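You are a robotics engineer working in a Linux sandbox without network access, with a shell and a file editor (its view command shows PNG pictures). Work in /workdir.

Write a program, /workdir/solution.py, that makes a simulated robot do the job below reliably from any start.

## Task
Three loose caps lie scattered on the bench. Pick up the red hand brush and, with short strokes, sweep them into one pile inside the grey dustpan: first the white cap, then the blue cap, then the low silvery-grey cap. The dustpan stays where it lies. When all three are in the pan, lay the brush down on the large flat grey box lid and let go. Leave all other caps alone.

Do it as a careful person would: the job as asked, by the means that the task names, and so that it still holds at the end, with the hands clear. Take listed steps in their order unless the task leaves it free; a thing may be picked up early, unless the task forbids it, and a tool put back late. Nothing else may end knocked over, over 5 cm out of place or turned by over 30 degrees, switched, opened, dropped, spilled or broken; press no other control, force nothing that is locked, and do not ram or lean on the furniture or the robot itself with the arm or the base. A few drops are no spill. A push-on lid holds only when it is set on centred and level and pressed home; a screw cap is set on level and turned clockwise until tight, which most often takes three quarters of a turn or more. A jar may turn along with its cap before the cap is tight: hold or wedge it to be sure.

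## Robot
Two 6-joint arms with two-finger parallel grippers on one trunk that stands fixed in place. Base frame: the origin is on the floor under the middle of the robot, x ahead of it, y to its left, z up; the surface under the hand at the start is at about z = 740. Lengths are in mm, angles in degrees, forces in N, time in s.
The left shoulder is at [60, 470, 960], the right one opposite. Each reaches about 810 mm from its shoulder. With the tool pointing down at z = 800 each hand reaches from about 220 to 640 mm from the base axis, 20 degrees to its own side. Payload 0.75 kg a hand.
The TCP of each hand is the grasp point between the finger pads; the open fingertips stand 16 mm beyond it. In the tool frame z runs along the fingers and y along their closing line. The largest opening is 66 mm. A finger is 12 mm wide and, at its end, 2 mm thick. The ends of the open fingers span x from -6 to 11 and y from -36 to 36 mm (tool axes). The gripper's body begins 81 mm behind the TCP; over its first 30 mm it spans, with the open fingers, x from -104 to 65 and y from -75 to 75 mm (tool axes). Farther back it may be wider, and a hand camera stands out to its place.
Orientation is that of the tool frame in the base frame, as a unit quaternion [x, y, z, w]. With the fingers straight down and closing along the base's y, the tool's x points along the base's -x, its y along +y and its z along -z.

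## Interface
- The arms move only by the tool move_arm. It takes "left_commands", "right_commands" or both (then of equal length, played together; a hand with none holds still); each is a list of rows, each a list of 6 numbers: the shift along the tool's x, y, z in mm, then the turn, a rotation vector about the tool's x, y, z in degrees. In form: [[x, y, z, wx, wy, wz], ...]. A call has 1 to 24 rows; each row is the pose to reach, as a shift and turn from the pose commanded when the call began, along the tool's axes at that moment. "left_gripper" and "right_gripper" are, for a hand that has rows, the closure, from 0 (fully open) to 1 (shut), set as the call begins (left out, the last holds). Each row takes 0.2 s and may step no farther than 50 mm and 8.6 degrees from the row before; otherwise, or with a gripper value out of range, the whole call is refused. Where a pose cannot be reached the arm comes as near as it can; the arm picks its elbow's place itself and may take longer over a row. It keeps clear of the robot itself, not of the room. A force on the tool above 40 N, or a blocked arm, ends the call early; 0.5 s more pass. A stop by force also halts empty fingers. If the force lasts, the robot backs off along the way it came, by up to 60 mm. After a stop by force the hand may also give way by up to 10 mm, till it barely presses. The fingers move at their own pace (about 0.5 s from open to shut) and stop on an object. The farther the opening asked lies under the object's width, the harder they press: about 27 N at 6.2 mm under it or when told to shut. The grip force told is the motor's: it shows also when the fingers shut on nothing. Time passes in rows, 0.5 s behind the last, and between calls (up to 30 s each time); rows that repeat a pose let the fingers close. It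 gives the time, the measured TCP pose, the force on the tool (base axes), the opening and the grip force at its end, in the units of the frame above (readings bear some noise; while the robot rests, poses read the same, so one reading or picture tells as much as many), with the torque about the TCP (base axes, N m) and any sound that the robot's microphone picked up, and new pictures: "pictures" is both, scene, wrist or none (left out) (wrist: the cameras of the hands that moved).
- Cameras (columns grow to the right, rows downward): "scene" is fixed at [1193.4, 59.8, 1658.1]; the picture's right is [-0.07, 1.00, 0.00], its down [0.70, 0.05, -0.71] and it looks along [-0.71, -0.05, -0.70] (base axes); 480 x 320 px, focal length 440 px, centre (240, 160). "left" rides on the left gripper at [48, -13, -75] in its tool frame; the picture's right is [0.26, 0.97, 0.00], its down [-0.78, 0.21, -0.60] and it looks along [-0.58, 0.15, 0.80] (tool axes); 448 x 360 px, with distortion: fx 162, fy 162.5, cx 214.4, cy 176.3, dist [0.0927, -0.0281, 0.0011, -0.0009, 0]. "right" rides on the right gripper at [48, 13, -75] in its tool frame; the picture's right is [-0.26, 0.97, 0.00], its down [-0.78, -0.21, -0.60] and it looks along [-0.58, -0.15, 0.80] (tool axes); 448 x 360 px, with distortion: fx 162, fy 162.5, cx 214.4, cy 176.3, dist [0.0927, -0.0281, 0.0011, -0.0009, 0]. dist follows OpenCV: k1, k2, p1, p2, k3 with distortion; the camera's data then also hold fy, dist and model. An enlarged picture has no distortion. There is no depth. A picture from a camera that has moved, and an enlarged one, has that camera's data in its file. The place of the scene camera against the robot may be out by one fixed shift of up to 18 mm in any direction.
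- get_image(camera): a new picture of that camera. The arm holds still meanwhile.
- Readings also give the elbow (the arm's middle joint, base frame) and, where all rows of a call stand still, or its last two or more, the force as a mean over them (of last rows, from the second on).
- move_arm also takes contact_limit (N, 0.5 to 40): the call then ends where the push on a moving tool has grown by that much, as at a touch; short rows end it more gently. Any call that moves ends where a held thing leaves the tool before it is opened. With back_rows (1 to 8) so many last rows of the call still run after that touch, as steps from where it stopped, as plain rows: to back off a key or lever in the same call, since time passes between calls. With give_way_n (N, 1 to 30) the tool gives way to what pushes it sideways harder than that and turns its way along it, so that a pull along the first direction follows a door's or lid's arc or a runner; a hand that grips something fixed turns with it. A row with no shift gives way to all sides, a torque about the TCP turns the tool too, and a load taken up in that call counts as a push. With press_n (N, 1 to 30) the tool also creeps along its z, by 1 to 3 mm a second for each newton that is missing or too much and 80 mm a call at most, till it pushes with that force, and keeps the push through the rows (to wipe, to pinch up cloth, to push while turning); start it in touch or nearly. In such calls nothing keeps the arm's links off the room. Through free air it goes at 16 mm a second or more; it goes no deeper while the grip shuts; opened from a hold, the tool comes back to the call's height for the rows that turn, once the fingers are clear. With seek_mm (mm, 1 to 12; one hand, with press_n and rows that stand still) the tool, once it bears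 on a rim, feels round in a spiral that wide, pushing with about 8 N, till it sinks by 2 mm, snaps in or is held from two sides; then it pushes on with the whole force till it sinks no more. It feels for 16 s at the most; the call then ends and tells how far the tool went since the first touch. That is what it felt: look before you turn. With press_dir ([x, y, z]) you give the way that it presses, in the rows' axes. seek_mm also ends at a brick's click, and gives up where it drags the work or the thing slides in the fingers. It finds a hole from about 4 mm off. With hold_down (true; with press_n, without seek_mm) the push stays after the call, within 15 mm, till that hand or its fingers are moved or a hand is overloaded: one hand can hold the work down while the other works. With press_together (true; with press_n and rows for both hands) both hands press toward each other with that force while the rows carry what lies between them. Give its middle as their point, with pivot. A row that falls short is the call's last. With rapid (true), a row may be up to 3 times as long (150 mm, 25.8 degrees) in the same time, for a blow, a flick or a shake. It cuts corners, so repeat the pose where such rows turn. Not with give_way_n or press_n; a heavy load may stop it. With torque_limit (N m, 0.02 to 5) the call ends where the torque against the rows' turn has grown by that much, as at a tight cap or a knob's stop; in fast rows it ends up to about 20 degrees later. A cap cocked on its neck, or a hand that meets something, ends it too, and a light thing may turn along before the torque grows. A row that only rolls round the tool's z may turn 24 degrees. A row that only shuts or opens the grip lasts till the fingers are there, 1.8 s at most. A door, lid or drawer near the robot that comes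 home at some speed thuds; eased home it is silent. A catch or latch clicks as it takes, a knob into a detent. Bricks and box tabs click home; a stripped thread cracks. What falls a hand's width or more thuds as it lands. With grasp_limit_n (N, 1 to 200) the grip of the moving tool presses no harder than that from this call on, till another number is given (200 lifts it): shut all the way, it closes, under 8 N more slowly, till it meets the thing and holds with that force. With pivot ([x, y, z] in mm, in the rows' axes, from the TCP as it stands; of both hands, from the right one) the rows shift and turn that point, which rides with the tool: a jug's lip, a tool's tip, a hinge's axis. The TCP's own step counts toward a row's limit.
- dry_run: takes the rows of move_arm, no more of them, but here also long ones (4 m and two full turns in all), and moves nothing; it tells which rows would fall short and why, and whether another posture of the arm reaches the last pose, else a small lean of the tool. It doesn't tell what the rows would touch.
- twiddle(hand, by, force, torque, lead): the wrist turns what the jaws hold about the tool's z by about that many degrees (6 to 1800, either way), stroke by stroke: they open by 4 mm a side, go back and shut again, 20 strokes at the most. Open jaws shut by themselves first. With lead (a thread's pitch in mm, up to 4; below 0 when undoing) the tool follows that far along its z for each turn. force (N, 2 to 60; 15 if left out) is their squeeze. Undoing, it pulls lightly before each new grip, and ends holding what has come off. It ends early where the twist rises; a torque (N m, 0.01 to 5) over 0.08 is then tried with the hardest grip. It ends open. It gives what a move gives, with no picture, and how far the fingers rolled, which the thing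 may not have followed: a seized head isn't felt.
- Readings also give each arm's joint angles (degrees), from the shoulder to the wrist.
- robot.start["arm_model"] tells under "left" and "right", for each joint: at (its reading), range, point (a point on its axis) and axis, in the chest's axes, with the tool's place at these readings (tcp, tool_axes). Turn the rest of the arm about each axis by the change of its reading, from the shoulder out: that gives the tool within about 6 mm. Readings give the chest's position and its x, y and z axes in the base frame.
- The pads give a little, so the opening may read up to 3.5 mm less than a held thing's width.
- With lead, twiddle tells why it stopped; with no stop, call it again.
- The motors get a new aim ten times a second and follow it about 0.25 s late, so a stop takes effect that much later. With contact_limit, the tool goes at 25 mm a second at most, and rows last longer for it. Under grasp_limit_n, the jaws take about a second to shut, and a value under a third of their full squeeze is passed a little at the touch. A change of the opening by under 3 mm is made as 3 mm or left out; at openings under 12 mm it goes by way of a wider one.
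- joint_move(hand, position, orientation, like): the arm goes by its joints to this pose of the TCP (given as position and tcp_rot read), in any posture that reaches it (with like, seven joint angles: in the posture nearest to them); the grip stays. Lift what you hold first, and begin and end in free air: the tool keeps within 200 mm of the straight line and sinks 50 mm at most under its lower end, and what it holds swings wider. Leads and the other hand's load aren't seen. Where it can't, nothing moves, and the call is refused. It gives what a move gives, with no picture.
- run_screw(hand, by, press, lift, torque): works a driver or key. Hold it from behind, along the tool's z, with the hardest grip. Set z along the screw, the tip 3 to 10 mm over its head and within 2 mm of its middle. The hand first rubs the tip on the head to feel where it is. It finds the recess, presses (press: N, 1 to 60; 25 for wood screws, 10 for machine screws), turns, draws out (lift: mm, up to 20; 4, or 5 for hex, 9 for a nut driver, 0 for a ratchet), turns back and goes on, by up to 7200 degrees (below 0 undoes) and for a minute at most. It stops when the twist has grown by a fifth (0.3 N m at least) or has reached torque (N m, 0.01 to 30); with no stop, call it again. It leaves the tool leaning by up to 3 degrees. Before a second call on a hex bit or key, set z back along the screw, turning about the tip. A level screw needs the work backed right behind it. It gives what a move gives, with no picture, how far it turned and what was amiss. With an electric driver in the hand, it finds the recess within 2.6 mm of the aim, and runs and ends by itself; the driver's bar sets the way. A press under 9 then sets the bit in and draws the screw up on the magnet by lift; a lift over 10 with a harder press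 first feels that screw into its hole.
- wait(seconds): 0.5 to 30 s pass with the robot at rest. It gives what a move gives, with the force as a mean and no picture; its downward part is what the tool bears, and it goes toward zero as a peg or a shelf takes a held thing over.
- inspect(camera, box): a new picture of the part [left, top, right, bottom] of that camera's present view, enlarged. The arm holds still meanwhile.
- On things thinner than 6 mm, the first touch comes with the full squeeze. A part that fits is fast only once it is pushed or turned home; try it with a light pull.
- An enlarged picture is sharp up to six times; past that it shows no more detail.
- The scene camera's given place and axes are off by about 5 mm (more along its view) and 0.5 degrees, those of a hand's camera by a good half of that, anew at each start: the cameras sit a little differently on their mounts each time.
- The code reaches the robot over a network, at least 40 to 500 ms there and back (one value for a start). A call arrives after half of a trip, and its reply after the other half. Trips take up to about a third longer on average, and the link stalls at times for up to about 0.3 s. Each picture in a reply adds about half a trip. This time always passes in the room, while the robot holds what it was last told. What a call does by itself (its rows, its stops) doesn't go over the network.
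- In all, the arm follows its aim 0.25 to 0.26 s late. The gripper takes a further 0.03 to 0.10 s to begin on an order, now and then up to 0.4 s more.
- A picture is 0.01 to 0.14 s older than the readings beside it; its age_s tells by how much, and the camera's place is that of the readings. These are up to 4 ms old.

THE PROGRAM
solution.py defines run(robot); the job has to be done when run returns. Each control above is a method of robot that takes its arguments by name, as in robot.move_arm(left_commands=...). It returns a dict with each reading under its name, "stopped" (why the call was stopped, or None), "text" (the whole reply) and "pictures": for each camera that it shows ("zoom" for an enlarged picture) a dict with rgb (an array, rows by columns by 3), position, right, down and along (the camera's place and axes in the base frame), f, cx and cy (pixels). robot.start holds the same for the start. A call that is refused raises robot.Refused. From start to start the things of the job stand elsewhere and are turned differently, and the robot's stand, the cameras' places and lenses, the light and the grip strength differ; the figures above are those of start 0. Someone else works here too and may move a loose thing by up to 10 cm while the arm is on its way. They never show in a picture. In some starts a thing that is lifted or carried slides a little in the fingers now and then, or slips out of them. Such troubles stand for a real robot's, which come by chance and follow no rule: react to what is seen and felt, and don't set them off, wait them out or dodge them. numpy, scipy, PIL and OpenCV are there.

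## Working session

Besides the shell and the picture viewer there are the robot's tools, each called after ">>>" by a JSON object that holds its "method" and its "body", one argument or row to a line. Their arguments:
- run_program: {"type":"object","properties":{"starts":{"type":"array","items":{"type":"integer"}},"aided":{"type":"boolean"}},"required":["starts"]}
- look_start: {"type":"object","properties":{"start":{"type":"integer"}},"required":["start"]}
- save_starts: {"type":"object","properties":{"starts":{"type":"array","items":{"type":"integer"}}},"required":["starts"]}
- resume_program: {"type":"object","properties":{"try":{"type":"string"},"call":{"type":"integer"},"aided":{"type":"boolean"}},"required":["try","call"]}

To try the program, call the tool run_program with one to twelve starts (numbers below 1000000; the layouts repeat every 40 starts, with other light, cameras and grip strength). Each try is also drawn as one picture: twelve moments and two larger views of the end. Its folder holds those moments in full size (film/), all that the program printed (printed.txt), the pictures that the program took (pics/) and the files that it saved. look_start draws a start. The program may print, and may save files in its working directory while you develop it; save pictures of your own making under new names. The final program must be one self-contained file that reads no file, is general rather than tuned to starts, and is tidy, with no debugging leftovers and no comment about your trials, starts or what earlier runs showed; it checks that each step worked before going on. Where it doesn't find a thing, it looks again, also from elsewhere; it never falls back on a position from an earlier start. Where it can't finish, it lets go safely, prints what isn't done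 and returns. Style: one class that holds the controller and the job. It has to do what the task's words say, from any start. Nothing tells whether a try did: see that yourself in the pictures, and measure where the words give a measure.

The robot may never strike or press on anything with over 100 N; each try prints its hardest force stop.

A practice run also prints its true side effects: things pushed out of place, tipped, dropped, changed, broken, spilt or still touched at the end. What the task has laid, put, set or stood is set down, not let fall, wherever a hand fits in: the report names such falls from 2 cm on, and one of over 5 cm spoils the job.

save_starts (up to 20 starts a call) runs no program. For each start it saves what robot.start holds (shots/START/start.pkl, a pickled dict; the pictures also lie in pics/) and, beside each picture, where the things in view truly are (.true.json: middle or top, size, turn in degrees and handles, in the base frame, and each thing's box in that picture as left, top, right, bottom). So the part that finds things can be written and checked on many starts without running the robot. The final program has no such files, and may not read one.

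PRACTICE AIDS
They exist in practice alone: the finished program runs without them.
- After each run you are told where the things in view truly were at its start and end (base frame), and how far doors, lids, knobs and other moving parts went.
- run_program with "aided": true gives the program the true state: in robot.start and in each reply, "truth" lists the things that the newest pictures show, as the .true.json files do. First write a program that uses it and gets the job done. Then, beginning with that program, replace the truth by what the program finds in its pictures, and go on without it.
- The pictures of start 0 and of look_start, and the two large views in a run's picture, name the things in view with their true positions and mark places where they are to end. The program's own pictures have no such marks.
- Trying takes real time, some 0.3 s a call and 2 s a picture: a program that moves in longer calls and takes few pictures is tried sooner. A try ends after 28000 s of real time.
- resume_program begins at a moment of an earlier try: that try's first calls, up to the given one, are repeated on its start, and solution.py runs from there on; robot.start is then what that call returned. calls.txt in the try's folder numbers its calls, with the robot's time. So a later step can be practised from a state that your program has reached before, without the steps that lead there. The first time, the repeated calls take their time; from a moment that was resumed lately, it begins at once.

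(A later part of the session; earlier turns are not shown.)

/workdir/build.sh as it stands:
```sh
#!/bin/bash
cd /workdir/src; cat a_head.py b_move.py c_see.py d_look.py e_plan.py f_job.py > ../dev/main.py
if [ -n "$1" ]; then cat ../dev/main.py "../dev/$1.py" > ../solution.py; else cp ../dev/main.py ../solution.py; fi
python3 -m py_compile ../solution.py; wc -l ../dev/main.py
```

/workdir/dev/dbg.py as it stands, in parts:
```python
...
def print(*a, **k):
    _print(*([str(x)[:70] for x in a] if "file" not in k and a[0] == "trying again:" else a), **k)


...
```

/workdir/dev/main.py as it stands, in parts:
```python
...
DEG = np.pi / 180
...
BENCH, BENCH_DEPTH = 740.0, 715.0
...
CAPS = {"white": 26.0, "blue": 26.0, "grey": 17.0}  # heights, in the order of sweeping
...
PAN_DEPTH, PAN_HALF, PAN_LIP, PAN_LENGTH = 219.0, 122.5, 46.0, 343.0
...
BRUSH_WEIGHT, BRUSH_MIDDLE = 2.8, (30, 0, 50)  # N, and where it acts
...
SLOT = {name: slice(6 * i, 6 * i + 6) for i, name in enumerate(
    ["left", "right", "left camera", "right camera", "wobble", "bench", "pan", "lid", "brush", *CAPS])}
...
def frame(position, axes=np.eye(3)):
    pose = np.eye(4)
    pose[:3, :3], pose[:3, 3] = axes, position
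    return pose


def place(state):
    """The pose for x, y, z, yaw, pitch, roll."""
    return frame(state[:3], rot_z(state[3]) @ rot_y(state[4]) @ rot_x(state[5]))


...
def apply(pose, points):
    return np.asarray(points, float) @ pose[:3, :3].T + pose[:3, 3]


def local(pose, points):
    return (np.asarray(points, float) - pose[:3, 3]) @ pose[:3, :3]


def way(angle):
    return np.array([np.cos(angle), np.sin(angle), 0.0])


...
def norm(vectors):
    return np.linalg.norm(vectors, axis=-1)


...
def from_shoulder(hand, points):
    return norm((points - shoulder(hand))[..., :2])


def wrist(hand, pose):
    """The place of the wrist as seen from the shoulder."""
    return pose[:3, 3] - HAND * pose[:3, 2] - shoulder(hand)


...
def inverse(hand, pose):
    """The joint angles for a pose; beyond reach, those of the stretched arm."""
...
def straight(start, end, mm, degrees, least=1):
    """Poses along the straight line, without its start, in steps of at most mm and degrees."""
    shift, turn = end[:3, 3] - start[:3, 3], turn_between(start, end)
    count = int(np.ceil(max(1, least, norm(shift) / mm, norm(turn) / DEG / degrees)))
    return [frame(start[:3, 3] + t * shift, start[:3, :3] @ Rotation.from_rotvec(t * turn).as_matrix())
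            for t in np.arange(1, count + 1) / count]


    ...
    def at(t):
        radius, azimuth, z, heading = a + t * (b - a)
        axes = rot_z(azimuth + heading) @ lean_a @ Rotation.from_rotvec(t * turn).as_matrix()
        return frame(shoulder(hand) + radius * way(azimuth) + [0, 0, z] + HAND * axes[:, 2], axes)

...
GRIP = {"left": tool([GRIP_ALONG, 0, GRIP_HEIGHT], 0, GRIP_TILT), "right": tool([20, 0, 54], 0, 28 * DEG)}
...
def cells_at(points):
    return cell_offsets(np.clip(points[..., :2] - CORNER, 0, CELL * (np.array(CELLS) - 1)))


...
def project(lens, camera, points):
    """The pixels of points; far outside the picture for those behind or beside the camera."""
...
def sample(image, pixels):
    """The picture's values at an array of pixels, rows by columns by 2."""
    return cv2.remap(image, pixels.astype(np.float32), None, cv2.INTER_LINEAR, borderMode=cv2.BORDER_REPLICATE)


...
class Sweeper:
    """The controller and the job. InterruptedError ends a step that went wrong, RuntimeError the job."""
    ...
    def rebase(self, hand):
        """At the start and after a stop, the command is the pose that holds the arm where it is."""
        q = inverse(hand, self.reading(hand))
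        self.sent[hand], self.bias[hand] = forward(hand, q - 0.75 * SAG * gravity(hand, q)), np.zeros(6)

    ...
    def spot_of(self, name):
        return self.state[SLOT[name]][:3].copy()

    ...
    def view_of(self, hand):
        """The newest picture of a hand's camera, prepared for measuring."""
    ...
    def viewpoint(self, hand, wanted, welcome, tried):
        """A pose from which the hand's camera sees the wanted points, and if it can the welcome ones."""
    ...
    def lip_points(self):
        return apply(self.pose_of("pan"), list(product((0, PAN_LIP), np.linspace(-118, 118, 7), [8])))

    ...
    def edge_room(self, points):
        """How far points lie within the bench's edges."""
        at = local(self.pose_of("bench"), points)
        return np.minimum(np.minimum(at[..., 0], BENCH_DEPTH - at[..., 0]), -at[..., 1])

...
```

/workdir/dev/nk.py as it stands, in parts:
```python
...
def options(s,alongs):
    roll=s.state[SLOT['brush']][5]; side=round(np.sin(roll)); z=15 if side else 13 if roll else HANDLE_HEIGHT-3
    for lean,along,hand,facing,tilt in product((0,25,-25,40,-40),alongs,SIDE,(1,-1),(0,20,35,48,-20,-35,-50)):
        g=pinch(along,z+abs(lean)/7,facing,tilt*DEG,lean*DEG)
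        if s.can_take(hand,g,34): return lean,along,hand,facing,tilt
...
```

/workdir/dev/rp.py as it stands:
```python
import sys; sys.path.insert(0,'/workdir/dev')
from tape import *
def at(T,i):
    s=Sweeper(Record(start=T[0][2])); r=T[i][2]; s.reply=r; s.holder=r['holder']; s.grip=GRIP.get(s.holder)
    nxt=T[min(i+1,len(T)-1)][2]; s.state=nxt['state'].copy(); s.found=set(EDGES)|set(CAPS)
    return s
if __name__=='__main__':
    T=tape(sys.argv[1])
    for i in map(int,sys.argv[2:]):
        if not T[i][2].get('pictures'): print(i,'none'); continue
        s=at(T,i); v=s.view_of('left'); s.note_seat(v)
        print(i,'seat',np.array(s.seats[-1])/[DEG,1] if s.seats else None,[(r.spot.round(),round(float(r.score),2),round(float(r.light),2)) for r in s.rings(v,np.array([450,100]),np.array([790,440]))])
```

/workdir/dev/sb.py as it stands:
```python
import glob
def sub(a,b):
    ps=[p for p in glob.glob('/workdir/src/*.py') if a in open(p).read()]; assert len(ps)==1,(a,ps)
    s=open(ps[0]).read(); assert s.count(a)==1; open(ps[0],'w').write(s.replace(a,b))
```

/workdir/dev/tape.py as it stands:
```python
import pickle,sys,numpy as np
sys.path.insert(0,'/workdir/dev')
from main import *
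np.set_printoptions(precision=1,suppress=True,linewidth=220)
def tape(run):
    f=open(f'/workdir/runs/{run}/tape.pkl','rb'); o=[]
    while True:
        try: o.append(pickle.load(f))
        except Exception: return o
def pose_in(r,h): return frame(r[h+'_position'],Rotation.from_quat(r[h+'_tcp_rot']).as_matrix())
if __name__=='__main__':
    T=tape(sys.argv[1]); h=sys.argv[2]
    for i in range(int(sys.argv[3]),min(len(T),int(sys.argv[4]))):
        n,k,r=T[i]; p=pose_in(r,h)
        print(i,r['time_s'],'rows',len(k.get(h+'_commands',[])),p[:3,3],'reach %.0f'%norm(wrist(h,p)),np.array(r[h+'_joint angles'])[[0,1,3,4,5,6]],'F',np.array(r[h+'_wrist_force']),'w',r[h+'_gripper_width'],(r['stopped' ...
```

```bash
cd /workdir/dev; diff ../src_089/f_job.py ../src/f_job.py | grep '^<' | head -60 | cut -c1-130; cat > ex.py <<'EOF'
from tape import *
import glob,os,collections
C=collections.Counter(); tot=0
def where(r,b):
    st=r['state']; c=apply(b,(30,0,50)); p=local(place(st[SLOT['pan']]),c); e=local(place(st[SLOT['bench']]),c)
    edge=min(e[0],BENCH_DEPTH-e[0],-e[1])
    ends=local(place(st[SLOT['pan']]),apply(b,[(x,0,50) for x in range(-20,141,20)]))
    on=((ends[:,0]>20)&(ends[:,0]<PAN_DEPTH+10)&(abs(ends[:,1])<PAN_HALF+10))|((ends[:,0]>PAN_DEPTH)&(ends[:,0]<PAN_LENGTH)&(abs(ends[:,1])<25))
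    return 'off' if edge<20 else 'pan' if on.mean()>.3 else 'far' if from_shoulder('left',apply(b,(-100,0,0)))>680 and r['holder']=='left' else 'ok'
for d in sorted(glob.glob('/workdir/runs/08[0-8]_*')):
    if not os.path.exists(d+'/tape.pkl'): continue
    T=tape(os.path.basename(d))
    for i in range(2,len(T)):
        r=T[i][2]; r0=T[i-1][2]
        if r['holder'] and r0['holder'] and r[r['holder']+'_gripper_width']>15:
            dt=min(r['time_s']-r0['time_s'],12); h=r['holder']
            a,b=(pose_in(x,h) for x in (r0,r))
            for t,pose in enumerate(straight(a,b,1e4,1e4,4)):
                br=pose@np.linalg.inv(GRIP[h]); C[where(r,br),'high' if br[2,3]>790 else 'low']+=dt/4; tot+=dt/4
            if r.get('pictures') and i+1<len(T): C['pic',where(r,b@np.linalg.inv(GRIP[h]))]+=1
print({k:round(v/tot*100,1) if k[0]!='pic' else v for k,v in sorted(C.items())})
EOF
python3 ex.py
```

```text
<         The hand then stays behind. The right hand also feels the push; the left one's camera sees the head lift.
<         height, pitch, lags, forces = 11 + watched * self.seat()[1], 0, [], []
<             if pitch < 3 * DEG and lags[-1] - min(lags[0], 0) > (4.5 if lags[-1] > lags[-2:][0] + 3 else 9):
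<                 self.slide_and_leave(path, run_out=30)
<     def pinches(self, alongs):
<         """The ways in which a hand can pinch the brush's handle at these places along it, the plainest first."""
<         for lean, along, hand, facing in product((0, 25, -25, 40, -40), alongs, SIDE, (1, -1)):
<             if grip is not None:
<                 yield hand, grip, along, z, facing
< 
<     def drag_out(self):
<         """Drag the brush by its neck toward the middle of the work, when the rest of its handle is out of reach."""
<         land, brush = self.terrain(), self.footprint()
<         body = apply(self.pose_of("brush"), list(product(range(-20, 141, 32), (-18, 18), (0, HANDLE_HEIGHT))))
<         inward = np.arctan2(-brush[1, 3] / 3, 480 - brush[0, 3])
<         for (hand, grip, *_), aside in product(self.pinches((-60, -42)), (0, 25, -25, 50, -50)):
<             shifts = np.arange(20, 91, 10)[:, None] * way(inward + aside * DEG)
<             clear = land.outside[cells_at(body + shifts[:, None])].min() > 8
<             if clear and reachable(hand, shifted(brush @ grip, shifts[-1]), grip):
<                 start = self.clasp(hand, grip, WIDTH["left"], 44, run_in=25 * abs(grip[2, 1]))
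<                 self.holder, self.grip = hand, np.linalg.inv(self.pose_of("brush")) @ start
<                 self.slide_and_leave([shifted(start, shift + [0, 0, 4]) for shift in shifts], shifts[-1])
<                 return
<     def slide_and_leave(self, path, shift=0, run_out=0):
<         """Lead the pinched brush over the bench along a path that shifts it by this much, and let go."""
<         try:
<             self.move({self.holder: path}, touching=True)
<         finally:
<             if self.holder:
<                 self.let_go(shifted(self.footprint(), shift), 44, run_out)
<         self.found.discard("brush")
< 
<     def plan_laying(self):
<         """A hand, its pinch on the lying brush's handle and on the hanging brush, a spot, and the way down to it."""
<         roll = self.state[SLOT["brush"]][5]
<         side, flip = round(np.sin(roll)), -1 if roll else 1
<         height, last_tilt = (22, 20) if side else (HANDLE_HEIGHT + 4, 45)
<         near = self.footprint() @ frame([0, 0, 0], rot_z(np.pi * (flip < 0)))
<         for hand, grip, along, z, facing in self.pinches((-112, -80, -128)):
<             arc = [(rot_y(pitch) @ [along - TUFT_TIP, 0, height], tilt)
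<                    for pitch, tilt in np.linspace((68, 45), (0, last_tilt), 16) * DEG]
<             laying = [pinch(TUFT_TIP + at[0], at[2], flip * facing, tilt) for at, tilt in arc]
<             uses = [rolling(-80, -side, f, 0)[::7] for f in (1, -1)] if side else [[GRIP[hand]], [HEAD_GRIPS[0]]]
<             for use in uses:
<                 spot = self.free_spot([(hand, pose) for pose in laying[::15] + use], near, 80 if side else 40)
<                 if spot is not None:
<                     return Record(hand=hand, grip=grip, hanging=pinch(along, HANDLE_HEIGHT, flip * facing, 90 * DEG),
<                                   upright=pinch(along, z, facing, 0), spot=spot, opening=44 if side else 66,
<                                   path=[spot @ pose for pose in laying])
<         return None
< 
<         """Lift the brush by its handle, so that it hangs, and lay it down where there is room.
<         From its back or its bristles it comes onto its bristles, from its side onto the other side.
<         if plan is None:
<             self.drag_out()
<             return
<         hand = plan.hand
<         self.holder, self.grip = hand, plan.hanging
<         upright = self.footprint() @ plan.upright
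<             reach = np.clip(norm(wrist(hand, start)), 380, 480)
{('far', 'high'): 0.1, ('off', 'high'): 9.6, ('off', 'low'): 1.1, ('ok', 'high'): 52.8, ('ok', 'low'): 17.6, ('pan', 'high'): 17.7, ('pan', 'low'): 1.1, ('pic', 'off'): 784, ('pic', 'ok'): 3898, ('pic', 'pan'): 704}
```

```bash
cd /workdir/dev; cp main.py main_101.py; cat > ed6.py <<'EOF'
from sb import sub
sub('''                options.append((score - sum(4 *''','''                if holding:  # the brush is best held over the bare bench
                    under = apply(pose @ np.linalg.inv(self.grip), [(-60, 0, 0), BRUSH_MIDDLE, (120, 0, 0)])
                    score -= np.clip(2 - self.edge_room(under[1]) / 40, 0, 1.6)
                    score -= 0.7 * (land.outside[cells_at(under)] < 5).mean()
                options.append((score - sum(4 *''')
EOF
PYTHONPATH=. python3 ed6.py; cd ..; ./build.sh dbg; cd dev; cat > vp.py <<'EOF'
import sys,glob,os,collections
sys.path.insert(0,'/workdir/dev')
import main as N, main_101 as O, numpy as np
from main import *
from tape import tape,pose_in
from rv import at
def where(st,b):
    c=apply(b,(30,0,50)); e=local(place(st[SLOT['bench']]),c)
    edge=min(e[0],BENCH_DEPTH-e[0],-e[1])
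    ends=local(place(st[SLOT['pan']]),apply(b,[(x,0,50) for x in range(-20,141,20)]))
    on=((ends[:,0]>20)&(ends[:,0]<PAN_DEPTH+10)&(abs(ends[:,1])<PAN_HALF+10))|((ends[:,0]>PAN_DEPTH)&(ends[:,0]<PAN_LENGTH)&(abs(ends[:,1])<25))
    return 'off' if edge<20 else 'pan' if on.mean()>.3 else 'ok'
ring=np.array([r*way(a*DEG)+[0,0,z] for r,z in((29,10),(48,26)) for a in range(0,360,45)])
C=collections.Counter(); S={O:[],N:[]}; rng=np.random.default_rng(0)
for d in sorted(glob.glob('/workdir/runs/08[0148]_*'))[int(sys.argv[1])::2]:
    if not os.path.exists(d+'/tape.pkl'): continue
    T=tape(os.path.basename(d))
    idx=[i for i in range(10,len(T)-1) if T[i][2]['holder']=='left' and T[i+1][1].get('pictures') and T[i][2]['left_position'][2]<850 and len(T[i][1].get('left_commands',[]))>8 and len(T[i+1][1].get('left_commands',[]))>4]
    for i in rng.permutation(idx)[:10]:
        st=T[i][2]['state']; b=pose_in(T[i][2],'left')@np.linalg.inv(GRIP['left'])
        name=min(CAPS,key=lambda n:norm(st[SLOT[n]][:2]-apply(b,(80,0,0))[:2]))
        for M in(O,N):
            s=at(M,T,i); k=s.reply; s.reply=T[0][2]; s.view_of('left'); s.reply=k; s.seats=[(0,0)]; s.doors=[945]
            spot=s.spot_of(name); near=norm(spot-s.spot_of('pan'))<260; wel=s.lip_points()[:None if near else 0]
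            p=s.viewpoint('left',spot+ring,wel,[]); cam=p@s.lens['left'].mount
            seen=sample(s.lens['left'].free[True],project(s.lens['left'],cam,np.vstack([spot+ring,wel]))[None])[0]>0
            C[M.__name__,where(st,p@np.linalg.inv(GRIP['left']))]+=1
            S[M].append((seen[:16].mean(),seen[16:].mean() if near else np.nan,norm(cam[:3,3]-spot),abs(inverse('left',p)-inverse('left',s.pose('left'))).max()/DEG))
print(sorted(C.items())); print({M.__name__:np.nanmean(v,0).round(2).tolist() for M,v in S.items()})
EOF
(OMP_NUM_THREADS=1 python3 vp.py 0 > r0.txt 2>&1 &); OMP_NUM_THREADS=1 python3 vp.py 1; sleep 10; cat r0.txt
```

```text
1848 ../dev/main.py
[(('main', 'off'), 28), (('main', 'ok'), 118), (('main', 'pan'), 60), (('main_101', 'off'), 51), (('main_101', 'ok'), 99), (('main_101', 'pan'), 56)]
{'main_101': [1.0, 0.74, 370.49, 35.57], 'main': [1.0, 0.7, 372.78, 41.06]}
[(('main', 'off'), 10), (('main', 'ok'), 106), (('main', 'pan'), 54), (('main_101', 'off'), 23), (('main_101', 'ok'), 71), (('main_101', 'pan'), 76)]
{'main_101': [1.0, 0.72, 369.4, 35.57], 'main': [1.0, 0.66, 366.96, 37.98]}
```

```bash
cd /workdir/dev; cat phantom.py | head -50; cat > rows.py <<'EOF'
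from tape import *
T=tape(sys.argv[1]); i=int(sys.argv[2])
# rebuild the commanded pose from the start of the tape
s=Sweeper(Record(start=T[0][2])); sent=s.sent['left']
for j in range(1,i+1):
    n,k,r=T[j]
    if n=='joint_move' and k['hand']=='left': sent=frame(k['position'],Rotation.from_quat(k['orientation']).as_matrix())
    if 'left_commands' in k:
        poses=[sent@frame(row[:3],Rotation.from_rotvec(np.array(row[3:])*DEG).as_matrix()) for row in k['left_commands']]
        if j>=i-1:
            print('call',j,'F',r['left_wrist_force'],r['stopped'] and r['stopped'][:20])
            for m,p in enumerate(poses): print('  ',m+1,p[:3,3],(inverse('left',p)/DEG),'%.0f'%norm(wrist('left',p)))
        sent=poses[-1]
        if r['stopped']: s.reply=r; s.rebase('left'); sent=s.sent['left']
EOF
python3 rows.py 102_start1044 199
```

```text
import re,glob
from rp import *
n=0
for d in sorted(glob.glob('/workdir/runs/076*')+glob.glob('/workdir/runs/066*')):
    run=d.split('/')[-1]
    try: L=open(d+'/log.txt').read().splitlines(); T=tape(run)
    except FileNotFoundError: continue
    prev=None; looks=[]; stroked=False
    for l in L:
        m=re.match(r'\[(\d+) \d+s\] (\w+) ?(.*)',l)
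        if not m: continue
        i,k,rest=int(m[1]),m[2],m[3]
        if k=='track_caps': looks.append(i)
        if k=='sweep_stroke': stroked=True
        if k=='find_cap' and 'raised' not in rest:
            mm=re.match(r'(\w+)\[\s*(-?\d+)\s+(-?\d+)\]',rest); name=mm[1]; p=np.array([int(mm[2]),int(mm[3])])
            if prev and prev[0]==name and stroked:
                for j in looks:
                    s=at(T,j); v=s.view_of('left'); n+=1; track=np.linspace(prev[1],p,9)
                    for r in s.rings(v,p-170,p+170):
                        near=min(norm(r.spot[:2]-q) for q in [p]+[s.spot_of(c)[:2] for c in CAPS if c!=name])
                        if near>22 and norm(track-r.spot[:2]).min()<40: print(run,j,name,len(looks),'phantom %.2f light %.2f blue %.2f off %.0f track %.0f'%(r.score,r.light,r.blue,near,norm(track-r.spot[:2]).min()))
                if len(looks)>1: print(run,looks,name,'needed',len(looks))
            prev=name,p; looks=[]; stroked=False
print(n)
call 198 F [-33.9, 4.1, -8.7] None
   1 [553.8 447.6 956.4] [ 10.5  19.8  86.3 -22.4  62.3  68.2] 480
   2 [584.  427.8 963.8] [ 10.1  23.2  79.1 -16.6  61.5  63.2] 503
   3 [612.2 407.4 968.6] [  9.8  27.1  71.9 -10.5  61.   58.3] 523
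   4 [635.  387.4 972.6] [ 9.4 30.6 65.6 -4.2 60.6 53.7] 539
   5 [658.3 366.9 974.9] [ 9.1 35.5 57.1  2.4 62.2 49.2] 558
   6 [682.  346.2 977. ] [ 8.7 41.6 46.9  8.9 64.7 45.4] 577
   7 [704.  326.  978.1] [ 8.4 49.8 32.6 15.  69.5 42.9] 595
call 199 F [-35.5, 4.3, -2.6] stopped in row 12 (l
   1 [704.3 326.4 980.1] [ 8.4 49.6 32.7 14.8 69.3 43.1] 595
   2 [710.5 324.3 951.8] [ 8.  54.  29.4 16.6 69.9 41.6] 598
   3 [715.4 323.9 920. ] [ 8.  56.1 31.3 16.9 66.5 40.9] 597
   4 [719.  323.5 900.1] [ 8.  57.7 32.1 17.2 64.2 40.2] 596
   5 [721.1 323.3 886.2] [ 8.  58.8 32.5 17.4 62.7 39.8] 595
   6 [722.3 323.2 876.2] [ 8.  59.6 32.9 17.6 61.6 39.5] 595
   7 [722.3 323.2 876.2] [ 8.  59.6 32.9 17.6 61.6 39.5] 595
   8 [721.3 325.7 880.6] [ 7.8 58.2 34.8 17.8 60.7 38.9] 593
   9 [720.2 328.2 885.1] [ 7.6 57.  36.5 18.1 60.  38.4] 591
   10 [719.2 330.7 889.5] [ 7.3 55.8 38.1 18.3 59.3 37.9] 589
   11 [718.1 333.2 893.9] [ 7.1 54.6 39.6 18.5 58.6 37.4] 587
   12 [717.1 335.7 898.4] [ 6.9 53.6 41.  18.8 58.1 37. ] 586
   13 [716.  338.2 902.8] [ 6.7 52.5 42.3 19.  57.5 36.5] 584
   14 [715.  340.6 907.2] [ 6.4 51.5 43.5 19.2 57.  36.1] 582
   15 [712.3 345.1 906.9] [ 6.  50.4 45.6 19.7 56.2 35.2] 579
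   16 [709.6 349.5 906.6] [ 5.6 49.4 47.5 20.1 55.4 34.4] 576
   17 [707.  354.  906.3] [ 5.2 48.5 49.4 20.5 54.6 33.6] 573
   18 [704.3 358.4 906. ] [ 4.8 47.6 51.2 20.9 54.  32.8] 569
   19 [699.  367.3 905.5] [ 3.9 45.9 54.4 21.7 52.8 31.2] 563
   20 [693.6 376.2 904.9] [ 3.  44.4 57.4 22.6 51.7 29.5] 557
   21 [688.3 385.1 904.4] [ 2.1 42.9 60.1 23.4 50.8 27.9] 551
   22 [682.9 393.9 903.9] [ 1.2 41.6 62.7 24.2 50.  26.2] 546
   23 [672.2 411.6 902.9] [-0.7 39.2 67.3 25.9 48.7 22.9] 535
   24 [661.5 429.3 902. ] [-2.6 37.  71.4 27.5 47.7 19.5] 524
```

```bash
cd /workdir/dev; PYTHONPATH=. python3 - <<'EOF'
from sb import sub
sub("if mishaps > 8:","if mishaps > 11:")
EOF
cd ..; ./build.sh dbg
```

```text
1848 ../dev/main.py
```

>>> {"method": "run_program", "body": {
  "starts": [2001,2004,2006,2008,2009,2012,2013,2014,2015,2017,2019,2037],
  "aided": true
}}

```text
start 2001: the program ran to its end; ended at 606 s after 183 calls; force stops 0; side effects: none; picture: runs/103_start2001/film.png
truly, at the start (base frame, mm): hand brush middle [344.0, -335.0, 779.0], turned 6.0 degrees; ribbed cap middle [593.0, -17.0, 753.0], turned -41.0 degrees; dustpan middle [631.0, 334.0, 772.0], turned 136.0 degrees; ribbed cap middle [430.0, -25.0, 753.0], turned 61.0 degrees; short-shot cap middle [343.0, 98.0, 748.0], turned 144.0 degrees; packing box lid middle [640.0, -290.0, 749.0], turned -90.0 degrees; left bench drawer middle [383.0, 150.0, 616.0], slid to 0.0 (shut 0.0, open 360.0)
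truly, at the end (base frame, mm): hand brush middle [636.0, -295.0, 797.0], turned -119.0 degrees; ribbed cap middle [621.0, 352.0, 757.0], turned -57.0 degrees; dustpan middle [639.0, 329.0, 772.0], turned 138.0 degrees; ribbed cap middle [559.0, 353.0, 757.0], turned 65.0 degrees; short-shot cap middle [591.0, 400.0, 753.0], turned -156.0 degrees; packing box lid middle [640.0, -290.0, 749.0], turned -90.0 degrees; marker pen middle [540.0, -650.0, 749.0], turned -70.0 degrees
truly, parts that move: left bench drawer slides from 0 (shut) to 360 (open) mm: 0 at the start, 0 to 0 on the way, 0 at the end; right bench drawer slides from 0 (shut) to 360 (open) mm: 0 at the start, 0 to 0 on the way, 0 at the end; mould cleaner spray button slides from 0 (shut) to 3 (open) mm: -0 at the start, -0 to -0 on the way, -0 at the end; mould release spray button slides from 0 (shut) to 3 (open) mm: -0 at the start, -0 to -0 on the way, -0 at the end
calls 183 swept 3 laid True wall 505

start 2004: the program ran to its end; ended at 1470 s after 556 calls; force stops 4, the hardest at 40 N; side effects: none; picture: runs/103_start2004/film.png
truly, at the start (base frame, mm): hand brush middle [379.0, -182.0, 779.0], turned 100.0 degrees; ribbed cap middle [526.0, -41.0, 753.0], turned 153.0 degrees; dustpan middle [572.0, 293.0, 772.0], turned 62.0 degrees; ribbed cap middle [400.0, 10.0, 753.0], turned -90.0 degrees; short-shot cap middle [264.0, 94.0, 748.0], turned 130.0 degrees; packing box lid middle [567.0, -292.0, 749.0], turned 87.0 degrees
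truly, at the end (base frame, mm): hand brush middle [567.0, -292.0, 797.0], turned 103.0 degrees; ribbed cap middle [581.0, 303.0, 757.0], turned 121.0 degrees; dustpan middle [570.0, 290.0, 772.0], turned 61.0 degrees; ribbed cap middle [638.0, 309.0, 757.0], turned -134.0 degrees; short-shot cap middle [605.0, 356.0, 753.0], turned 59.0 degrees; packing box lid middle [567.0, -292.0, 749.0], turned 87.0 degrees; marker pen middle [490.0, -650.0, 749.0], turned -70.0 degrees; sponge middle [590.0, -640.0, 756.0]
truly, parts that move: mould cleaner spray button slides from 0 (shut) to 3 (open) mm: -0 at the start, -0 to -0 on the way, -0 at the end; mould release spray button slides from 0 (shut) to 3 (open) mm: -0 at the start, -0 to -0 on the way, -0 at the end; rust guard spray button slides from 0 (shut) to 3 (open) mm: -0 at the start, -0 to -0 on the way, -0 at the end
trying again: stopped in row 5 (left hand): the force on the tool passed its limit a
trying again: stopped in row 4 (left hand): the force on the tool passed its limit a
trying again: stopped in row 4 (left hand): the force on the tool passed its limit a
trying again: stopped in row 4 (left hand): the force on the tool passed its limit a
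calls 556 swept 3 laid True wall 1070

start 2006: the program ran to its end; ended at 736 s after 282 calls; force stops 0; side effects: none; picture: runs/103_start2006/film.png
truly, at the start (base frame, mm): hand brush middle [322.0, -199.0, 779.0], turned 41.0 degrees; ribbed cap middle [607.0, 80.0, 753.0], turned -39.0 degrees; dustpan middle [538.0, 385.0, 772.0], turned -23.0 degrees; ribbed cap middle [462.0, 77.0, 753.0], turned -147.0 degrees; short-shot cap middle [256.0, 123.0, 748.0], turned -10.0 degrees; packing box lid middle [597.0, -276.0, 749.0], turned -81.0 degrees
truly, at the end (base frame, mm): hand brush middle [591.0, -267.0, 797.0], turned 115.0 degrees; ribbed cap middle [561.0, 375.0, 757.0], turned -14.0 degrees; dustpan middle [537.0, 385.0, 772.0], turned -23.0 degrees; ribbed cap middle [610.0, 406.0, 757.0], turned -115.0 degrees; short-shot cap middle [619.0, 346.0, 753.0], turned 74.0 degrees; packing box lid middle [597.0, -276.0, 749.0], turned -81.0 degrees; marker pen middle [540.0, -600.0, 749.0], turned -70.0 degrees
truly, parts that move: right bench drawer slides from 0 (shut) to 360 (open) mm: 0 at the start, 0 to 0 on the way, 0 at the end; mould cleaner spray button slides from 0 (shut) to 3 (open) mm: -0 at the start, -0 to -0 on the way, -0 at the end; left bench drawer slides from 0 (shut) to 360 (open) mm: 0 at the start, 0 to 0 on the way, 0 at the end; mould release spray button slides from 0 (shut) to 3 (open) mm: -0 at the start, -0 to -0 on the way, -0 at the end
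calls 282 swept 3 laid True wall 607

start 2008: the program ran to its end; ended at 323 s after 113 calls; force stops 0; side effects: none; picture: runs/103_start2008/film.png
truly, at the start (base frame, mm): hand brush middle [288.0, -254.0, 779.0], turned -80.0 degrees; ribbed cap middle [618.0, 60.0, 753.0], turned -141.0 degrees; dustpan middle [520.0, 330.0, 772.0], turned -120.0 degrees; ribbed cap middle [354.0, 56.0, 753.0], turned -39.0 degrees; short-shot cap middle [249.0, 148.0, 748.0], turned -145.0 degrees; packing box lid middle [537.0, -287.0, 749.0], turned -89.0 degrees
truly, at the end (base frame, mm): hand brush middle [533.0, -278.0, 797.0], turned 106.0 degrees; ribbed cap middle [493.0, 308.0, 757.0], turned -127.0 degrees; dustpan middle [520.0, 330.0, 772.0], turned -120.0 degrees; ribbed cap middle [544.0, 261.0, 757.0], turned -58.0 degrees; short-shot cap middle [492.0, 239.0, 753.0], turned -158.0 degrees; packing box lid middle [537.0, -287.0, 749.0], turned -89.0 degrees; marker pen middle [440.0, -600.0, 749.0], turned -70.0 degrees; sponge middle [540.0, -590.0, 756.0]
truly, parts that move: mould release spray button slides from 0 (shut) to 3 (open) mm: -0 at the start, -0 to -0 on the way, -0 at the end; mould cleaner spray button slides from 0 (shut) to 3 (open) mm: -0 at the start, -0 to -0 on the way, -0 at the end; rust guard spray button slides from 0 (shut) to 3 (open) mm: -0 at the start, -0 to -0 on the way, -0 at the end
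calls 113 swept 3 laid True wall 300

start 2009: the program ran to its end; ended at 436 s after 139 calls; force stops 0; side effects: none; picture: runs/103_start2009/film.png
truly, at the start (base frame, mm): hand brush middle [307.0, -247.0, 779.0], turned 63.0 degrees; ribbed cap middle [596.0, -68.0, 753.0], turned -67.0 degrees; dustpan middle [627.0, 233.0, 772.0], turned 171.0 degrees; ribbed cap middle [411.0, -36.0, 753.0], turned -29.0 degrees; short-shot cap middle [246.0, 30.0, 748.0], turned -53.0 degrees; packing box lid middle [590.0, -340.0, 749.0], turned -90.0 degrees
truly, at the end (base frame, mm): hand brush middle [586.0, -339.0, 797.0], turned 106.0 degrees; ribbed cap middle [595.0, 239.0, 757.0], turned -62.0 degrees; dustpan middle [627.0, 233.0, 772.0], turned 171.0 degrees; ribbed cap middle [589.0, 175.0, 757.0], turned -59.0 degrees; short-shot cap middle [540.0, 204.0, 753.0], turned -55.0 degrees; packing box lid middle [590.0, -340.0, 749.0], turned -90.0 degrees; marker pen middle [490.0, -700.0, 749.0], turned -70.0 degrees
truly, parts that move: mould cleaner spray button slides from 0 (shut) to 3 (open) mm: -0 at the start, -0 to -0 on the way, -0 at the end; mould release spray button slides from 0 (shut) to 3 (open) mm: -0 at the start, -0 to -0 on the way, -0 at the end; rust guard spray button slides from 0 (shut) to 3 (open) mm: -0 at the start, -0 to -0 on the way, -0 at the end
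calls 139 swept 3 laid True wall 391

start 2012: the program ran to its end; ended at 399 s after 136 calls; force stops 0; side effects: none; picture: runs/103_start2012/film.png
truly, at the start (base frame, mm): hand brush middle [280.0, -231.0, 779.0], turned 87.0 degrees; ribbed cap middle [572.0, -49.0, 753.0], turned -113.0 degrees; dustpan middle [599.0, 289.0, 772.0], turned -129.0 degrees; ribbed cap middle [397.0, 16.0, 753.0], turned 35.0 degrees; short-shot cap middle [298.0, 108.0, 748.0], turned -88.0 degrees; packing box lid middle [557.0, -312.0, 749.0], turned -88.0 degrees
truly, at the end (base frame, mm): hand brush middle [554.0, -307.0, 797.0], turned 107.0 degrees; ribbed cap middle [577.0, 268.0, 757.0], turned -114.0 degrees; dustpan middle [599.0, 289.0, 772.0], turned -129.0 degrees; ribbed cap middle [611.0, 216.0, 757.0], turned 35.0 degrees; short-shot cap middle [555.0, 210.0, 753.0], turned -116.0 degrees; packing box lid middle [557.0, -312.0, 749.0], turned -88.0 degrees; marker pen middle [490.0, -650.0, 749.0], turned -70.0 degrees; sponge middle [590.0, -640.0, 756.0]
truly, parts that move: right bench drawer slides from 0 (shut) to 360 (open) mm: 0 at the start, 0 to 0 on the way, 0 at the end; mould cleaner spray button slides from 0 (shut) to 3 (open) mm: -0 at the start, -0 to -0 on the way, -0 at the end; mould release spray button slides from 0 (shut) to 3 (open) mm: -0 at the start, -0 to -0 on the way, -0 at the end; rust guard spray button slides from 0 (shut) to 3 (open) mm: -0 at the start, -0 to -0 on the way, -0 at the end
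calls 136 swept 3 laid True wall 368

start 2013: the program ran to its end; ended at 540 s after 169 calls; force stops 0; side effects: none; picture: runs/103_start2013/film.png
truly, at the start (base frame, mm): hand brush middle [305.0, -335.0, 779.0], turned 44.0 degrees; ribbed cap middle [558.0, -62.0, 753.0], turned 141.0 degrees; dustpan middle [657.0, 264.0, 772.0], turned 101.0 degrees; ribbed cap middle [381.0, 7.0, 753.0], turned -102.0 degrees; short-shot cap middle [278.0, 104.0, 748.0], turned -67.0 degrees; packing box lid middle [565.0, -340.0, 749.0], turned -90.0 degrees
truly, at the end (base frame, mm): hand brush middle [564.0, -335.0, 797.0], turned 106.0 degrees; dustpan middle [658.0, 259.0, 772.0], turned 101.0 degrees; packing box lid middle [565.0, -340.0, 749.0], turned -90.0 degrees; marker pen middle [490.0, -650.0, 749.0], turned -70.0 degrees; sponge middle [590.0, -640.0, 756.0]
truly, parts that move: right bench drawer slides from 0 (shut) to 360 (open) mm: 0 at the start, 0 to 0 on the way, 0 at the end; mould cleaner spray button slides from 0 (shut) to 3 (open) mm: -0 at the start, -0 to -0 on the way, -0 at the end; left bench drawer slides from 0 (shut) to 360 (open) mm: 0 at the start, 0 to 0 on the way, 0 at the end; mould release spray button slides from 0 (shut) to 3 (open) mm: -0 at the start, -0 to -0 on the way, -0 at the end; rust guard spray button slides from 0 (shut) to 3 (open) mm: -0 at the start, -0 to -0 on the way, -0 at the end
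calls 169 swept 3 laid True wall 465

start 2014: the program ran to its end; ended at 525 s after 158 calls; force stops 0; side effects: none; picture: runs/103_start2014/film.png
truly, at the start (base frame, mm): hand brush middle [468.0, -232.0, 779.0], turned 86.0 degrees; ribbed cap middle [704.0, 195.0, 753.0], turned -164.0 degrees; dustpan middle [620.0, 456.0, 772.0], turned 171.0 degrees; ribbed cap middle [450.0, 160.0, 753.0], turned -90.0 degrees; short-shot cap middle [271.0, 232.0, 748.0], turned -119.0 degrees; packing box lid middle [640.0, -140.0, 749.0], turned -90.0 degrees
truly, at the end (base frame, mm): hand brush middle [636.0, -141.0, 797.0], turned -122.0 degrees; ribbed cap middle [594.0, 462.0, 757.0], turned -173.0 degrees; dustpan middle [620.0, 456.0, 772.0], turned 171.0 degrees; ribbed cap middle [555.0, 417.0, 757.0], turned -109.0 degrees; short-shot cap middle [538.0, 471.0, 753.0], turned -113.0 degrees; packing box lid middle [640.0, -140.0, 749.0], turned -90.0 degrees; marker pen middle [540.0, -500.0, 749.0], turned -70.0 degrees
truly, parts that move: right bench drawer slides from 0 (shut) to 360 (open) mm: 0 at the start, 0 to 0 on the way, 0 at the end; mould release spray button slides from 0 (shut) to 3 (open) mm: -0 at the start, -0 to -0 on the way, -0 at the end; mould cleaner spray button slides from 0 (shut) to 3 (open) mm: -0 at the start, -0 to -0 on the way, -0 at the end; left bench drawer slides from 0 (shut) to 360 (open) mm: 0 at the start, 0 to 0 on the way, 0 at the end; rust guard spray button slides from 0 (shut) to 3 (open) mm: -0 at the start, -0 to -0 on the way, -0 at the end
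calls 158 swept 3 laid True wall 445

start 2015: the program ran to its end; ended at 495 s after 156 calls; force stops 0; side effects: none; picture: runs/103_start2015/film.png
truly, at the start (base frame, mm): hand brush middle [278.0, -456.0, 779.0], turned 77.0 degrees; ribbed cap middle [618.0, -53.0, 753.0], turned -43.0 degrees; dustpan middle [593.0, 197.0, 772.0], turned 159.0 degrees; ribbed cap middle [413.0, -63.0, 753.0], turned -178.0 degrees; short-shot cap middle [346.0, 17.0, 748.0], turned -176.0 degrees; packing box lid middle [590.0, -390.0, 749.0], turned -90.0 degrees
truly, at the end (base frame, mm): hand brush middle [588.0, -387.0, 797.0], turned 105.0 degrees; ribbed cap middle [571.0, 215.0, 757.0], turned -44.0 degrees; dustpan middle [596.0, 196.0, 772.0], turned 159.0 degrees; ribbed cap middle [516.0, 187.0, 757.0], turned -158.0 degrees; short-shot cap middle [522.0, 244.0, 753.0], turned -126.0 degrees; packing box lid middle [590.0, -390.0, 749.0], turned -90.0 degrees; marker pen middle [490.0, -750.0, 749.0], turned -70.0 degrees
truly, parts that move: mould cleaner spray button slides from 0 (shut) to 3 (open) mm: -0 at the start, -0 to -0 on the way, -0 at the end; right bench drawer slides from 0 (shut) to 360 (open) mm: 0 at the start, 0 to 0 on the way, 0 at the end; power off button slides from 0 (shut) to 3 (open) mm: -0 at the start, -0 to -0 on the way, -0 at the end; power on button slides from 0 (shut) to 3 (open) mm: -0 at the start, -0 to -0 on the way, -0 at the end
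calls 156 swept 3 laid True wall 423

start 2017: the program ran to its end; ended at 923 s after 306 calls; force stops 1, the hardest at 40 N; side effects: none; picture: runs/103_start2017/film.png
truly, at the start (base frame, mm): hand brush middle [341.0, -376.0, 779.0], turned 96.0 degrees; ribbed cap middle [604.0, -28.0, 753.0], turned 45.0 degrees; dustpan middle [507.0, 246.0, 772.0], turned 109.0 degrees; ribbed cap middle [354.0, -10.0, 753.0], turned 174.0 degrees; short-shot cap middle [280.0, 60.0, 748.0], turned -90.0 degrees; packing box lid middle [540.0, -340.0, 749.0], turned -90.0 degrees; mould cleaner spray button middle [800.0, -245.0, 929.0], slid to -0.0 (shut 0.0, open 3.0)
truly, at the end (base frame, mm): hand brush middle [424.0, -82.0, 779.0], turned -15.0 degrees; ribbed cap middle [415.0, 429.0, 754.0], turned 17.0 degrees; dustpan middle [498.0, 259.0, 772.0], turned 103.0 degrees; ribbed cap middle [335.0, -34.0, 753.0], turned 158.0 degrees; short-shot cap middle [280.0, 60.0, 748.0], turned -90.0 degrees; packing box lid middle [540.0, -340.0, 749.0], turned -90.0 degrees; marker pen middle [440.0, -700.0, 749.0], turned -70.0 degrees; sponge middle [540.0, -690.0, 756.0]
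truly, parts that move: mould cleaner spray button slides from 0 (shut) to 3 (open) mm: -0 at the start, -0 to -0 on the way, -0 at the end; power off button slides from 0 (shut) to 3 (open) mm: -0 at the start, -0 to -0 on the way, -0 at the end; emergency stop button slides from 0 (shut) to 6 (open) mm: 0 at the start, 0 to 0 on the way, 0 at the end
trying again: the brush left the hand
trying again: the brush isn't where it was
trying again: stopped in row 7 (left hand): the force on the tool passed its limit a
trying again: the grip missed the brush
trying again: the grip missed the brush
trying again: the grip missed the brush
trying again: the grip missed the brush
trying again: the grip missed the brush
trying again: the grip missed the brush
trying again: the grip missed the brush
trying again: the grip missed the brush
trying again: the grip missed the brush
stopping: too many tries; not done: the white cap isn't in the pan, the blue cap isn't in the pan, the grey cap isn't in the pan, the brush isn't on the lid
calls 306 swept 0 laid False wall 783

start 2019: the program ran to its end; ended at 535 s after 162 calls; force stops 0; side effects: none; picture: runs/103_start2019/film.png
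truly, at the start (base frame, mm): hand brush middle [307.0, -340.0, 779.0], turned 63.0 degrees; ribbed cap middle [592.0, -39.0, 753.0], turned -86.0 degrees; dustpan middle [634.0, 249.0, 772.0], turned 161.0 degrees; ribbed cap middle [384.0, -22.0, 753.0], turned 124.0 degrees; short-shot cap middle [275.0, 93.0, 748.0], turned 25.0 degrees; packing box lid middle [590.0, -290.0, 749.0], turned -90.0 degrees
truly, at the end (base frame, mm): hand brush middle [584.0, -287.0, 797.0], turned 105.0 degrees; ribbed cap middle [615.0, 263.0, 757.0], turned -86.0 degrees; dustpan middle [643.0, 246.0, 772.0], turned 161.0 degrees; ribbed cap middle [565.0, 235.0, 757.0], turned 144.0 degrees; short-shot cap middle [566.0, 292.0, 753.0], turned 31.0 degrees; packing box lid middle [590.0, -290.0, 749.0], turned -90.0 degrees; marker pen middle [490.0, -650.0, 749.0], turned -70.0 degrees; sponge middle [590.0, -640.0, 756.0]
truly, parts that move: mould cleaner spray button slides from 0 (shut) to 3 (open) mm: -0 at the start, -0 to -0 on the way, -0 at the end; power on button slides from 0 (shut) to 3 (open) mm: -0 at the start, -0 to -0 on the way, -0 at the end; mould release spray button slides from 0 (shut) to 3 (open) mm: -0 at the start, -0 to -0 on the way, -0 at the end; rust guard spray button slides from 0 (shut) to 3 (open) mm: -0 at the start, -0 to -0 on the way, -0 at the end
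calls 162 swept 3 laid True wall 459

start 2037: the program ran to its end; ended at 1176 s after 411 calls; force stops 0; side effects: none; picture: runs/103_start2037/film.png
truly, at the start (base frame, mm): hand brush middle [289.0, -409.0, 779.0], turned 80.0 degrees; ribbed cap middle [619.0, -124.0, 753.0], turned -173.0 degrees; dustpan middle [526.0, 182.0, 772.0], turned 44.0 degrees; ribbed cap middle [402.0, -101.0, 753.0], turned -125.0 degrees; short-shot cap middle [263.0, -11.0, 748.0], turned -112.0 degrees; packing box lid middle [548.0, -408.0, 749.0], turned -90.0 degrees
truly, at the end (base frame, mm): hand brush middle [547.0, -404.0, 797.0], turned 105.0 degrees; ribbed cap middle [540.0, 202.0, 757.0], turned -167.0 degrees; dustpan middle [525.0, 181.0, 772.0], turned 44.0 degrees; ribbed cap middle [599.0, 201.0, 757.0], turned -180.0 degrees; short-shot cap middle [570.0, 250.0, 753.0], turned 80.0 degrees; packing box lid middle [548.0, -408.0, 749.0], turned -90.0 degrees; marker pen middle [490.0, -750.0, 749.0], turned -70.0 degrees
truly, parts that move: mould cleaner spray button slides from 0 (shut) to 3 (open) mm: -0 at the start, -0 to -0 on the way, -0 at the end; right bench drawer slides from 0 (shut) to 360 (open) mm: 0 at the start, 0 to 0 on the way, 0 at the end; rust guard spray button slides from 0 (shut) to 3 (open) mm: -0 at the start, -0 to -0 on the way, -0 at the end
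calls 411 swept 3 laid True wall 887
```

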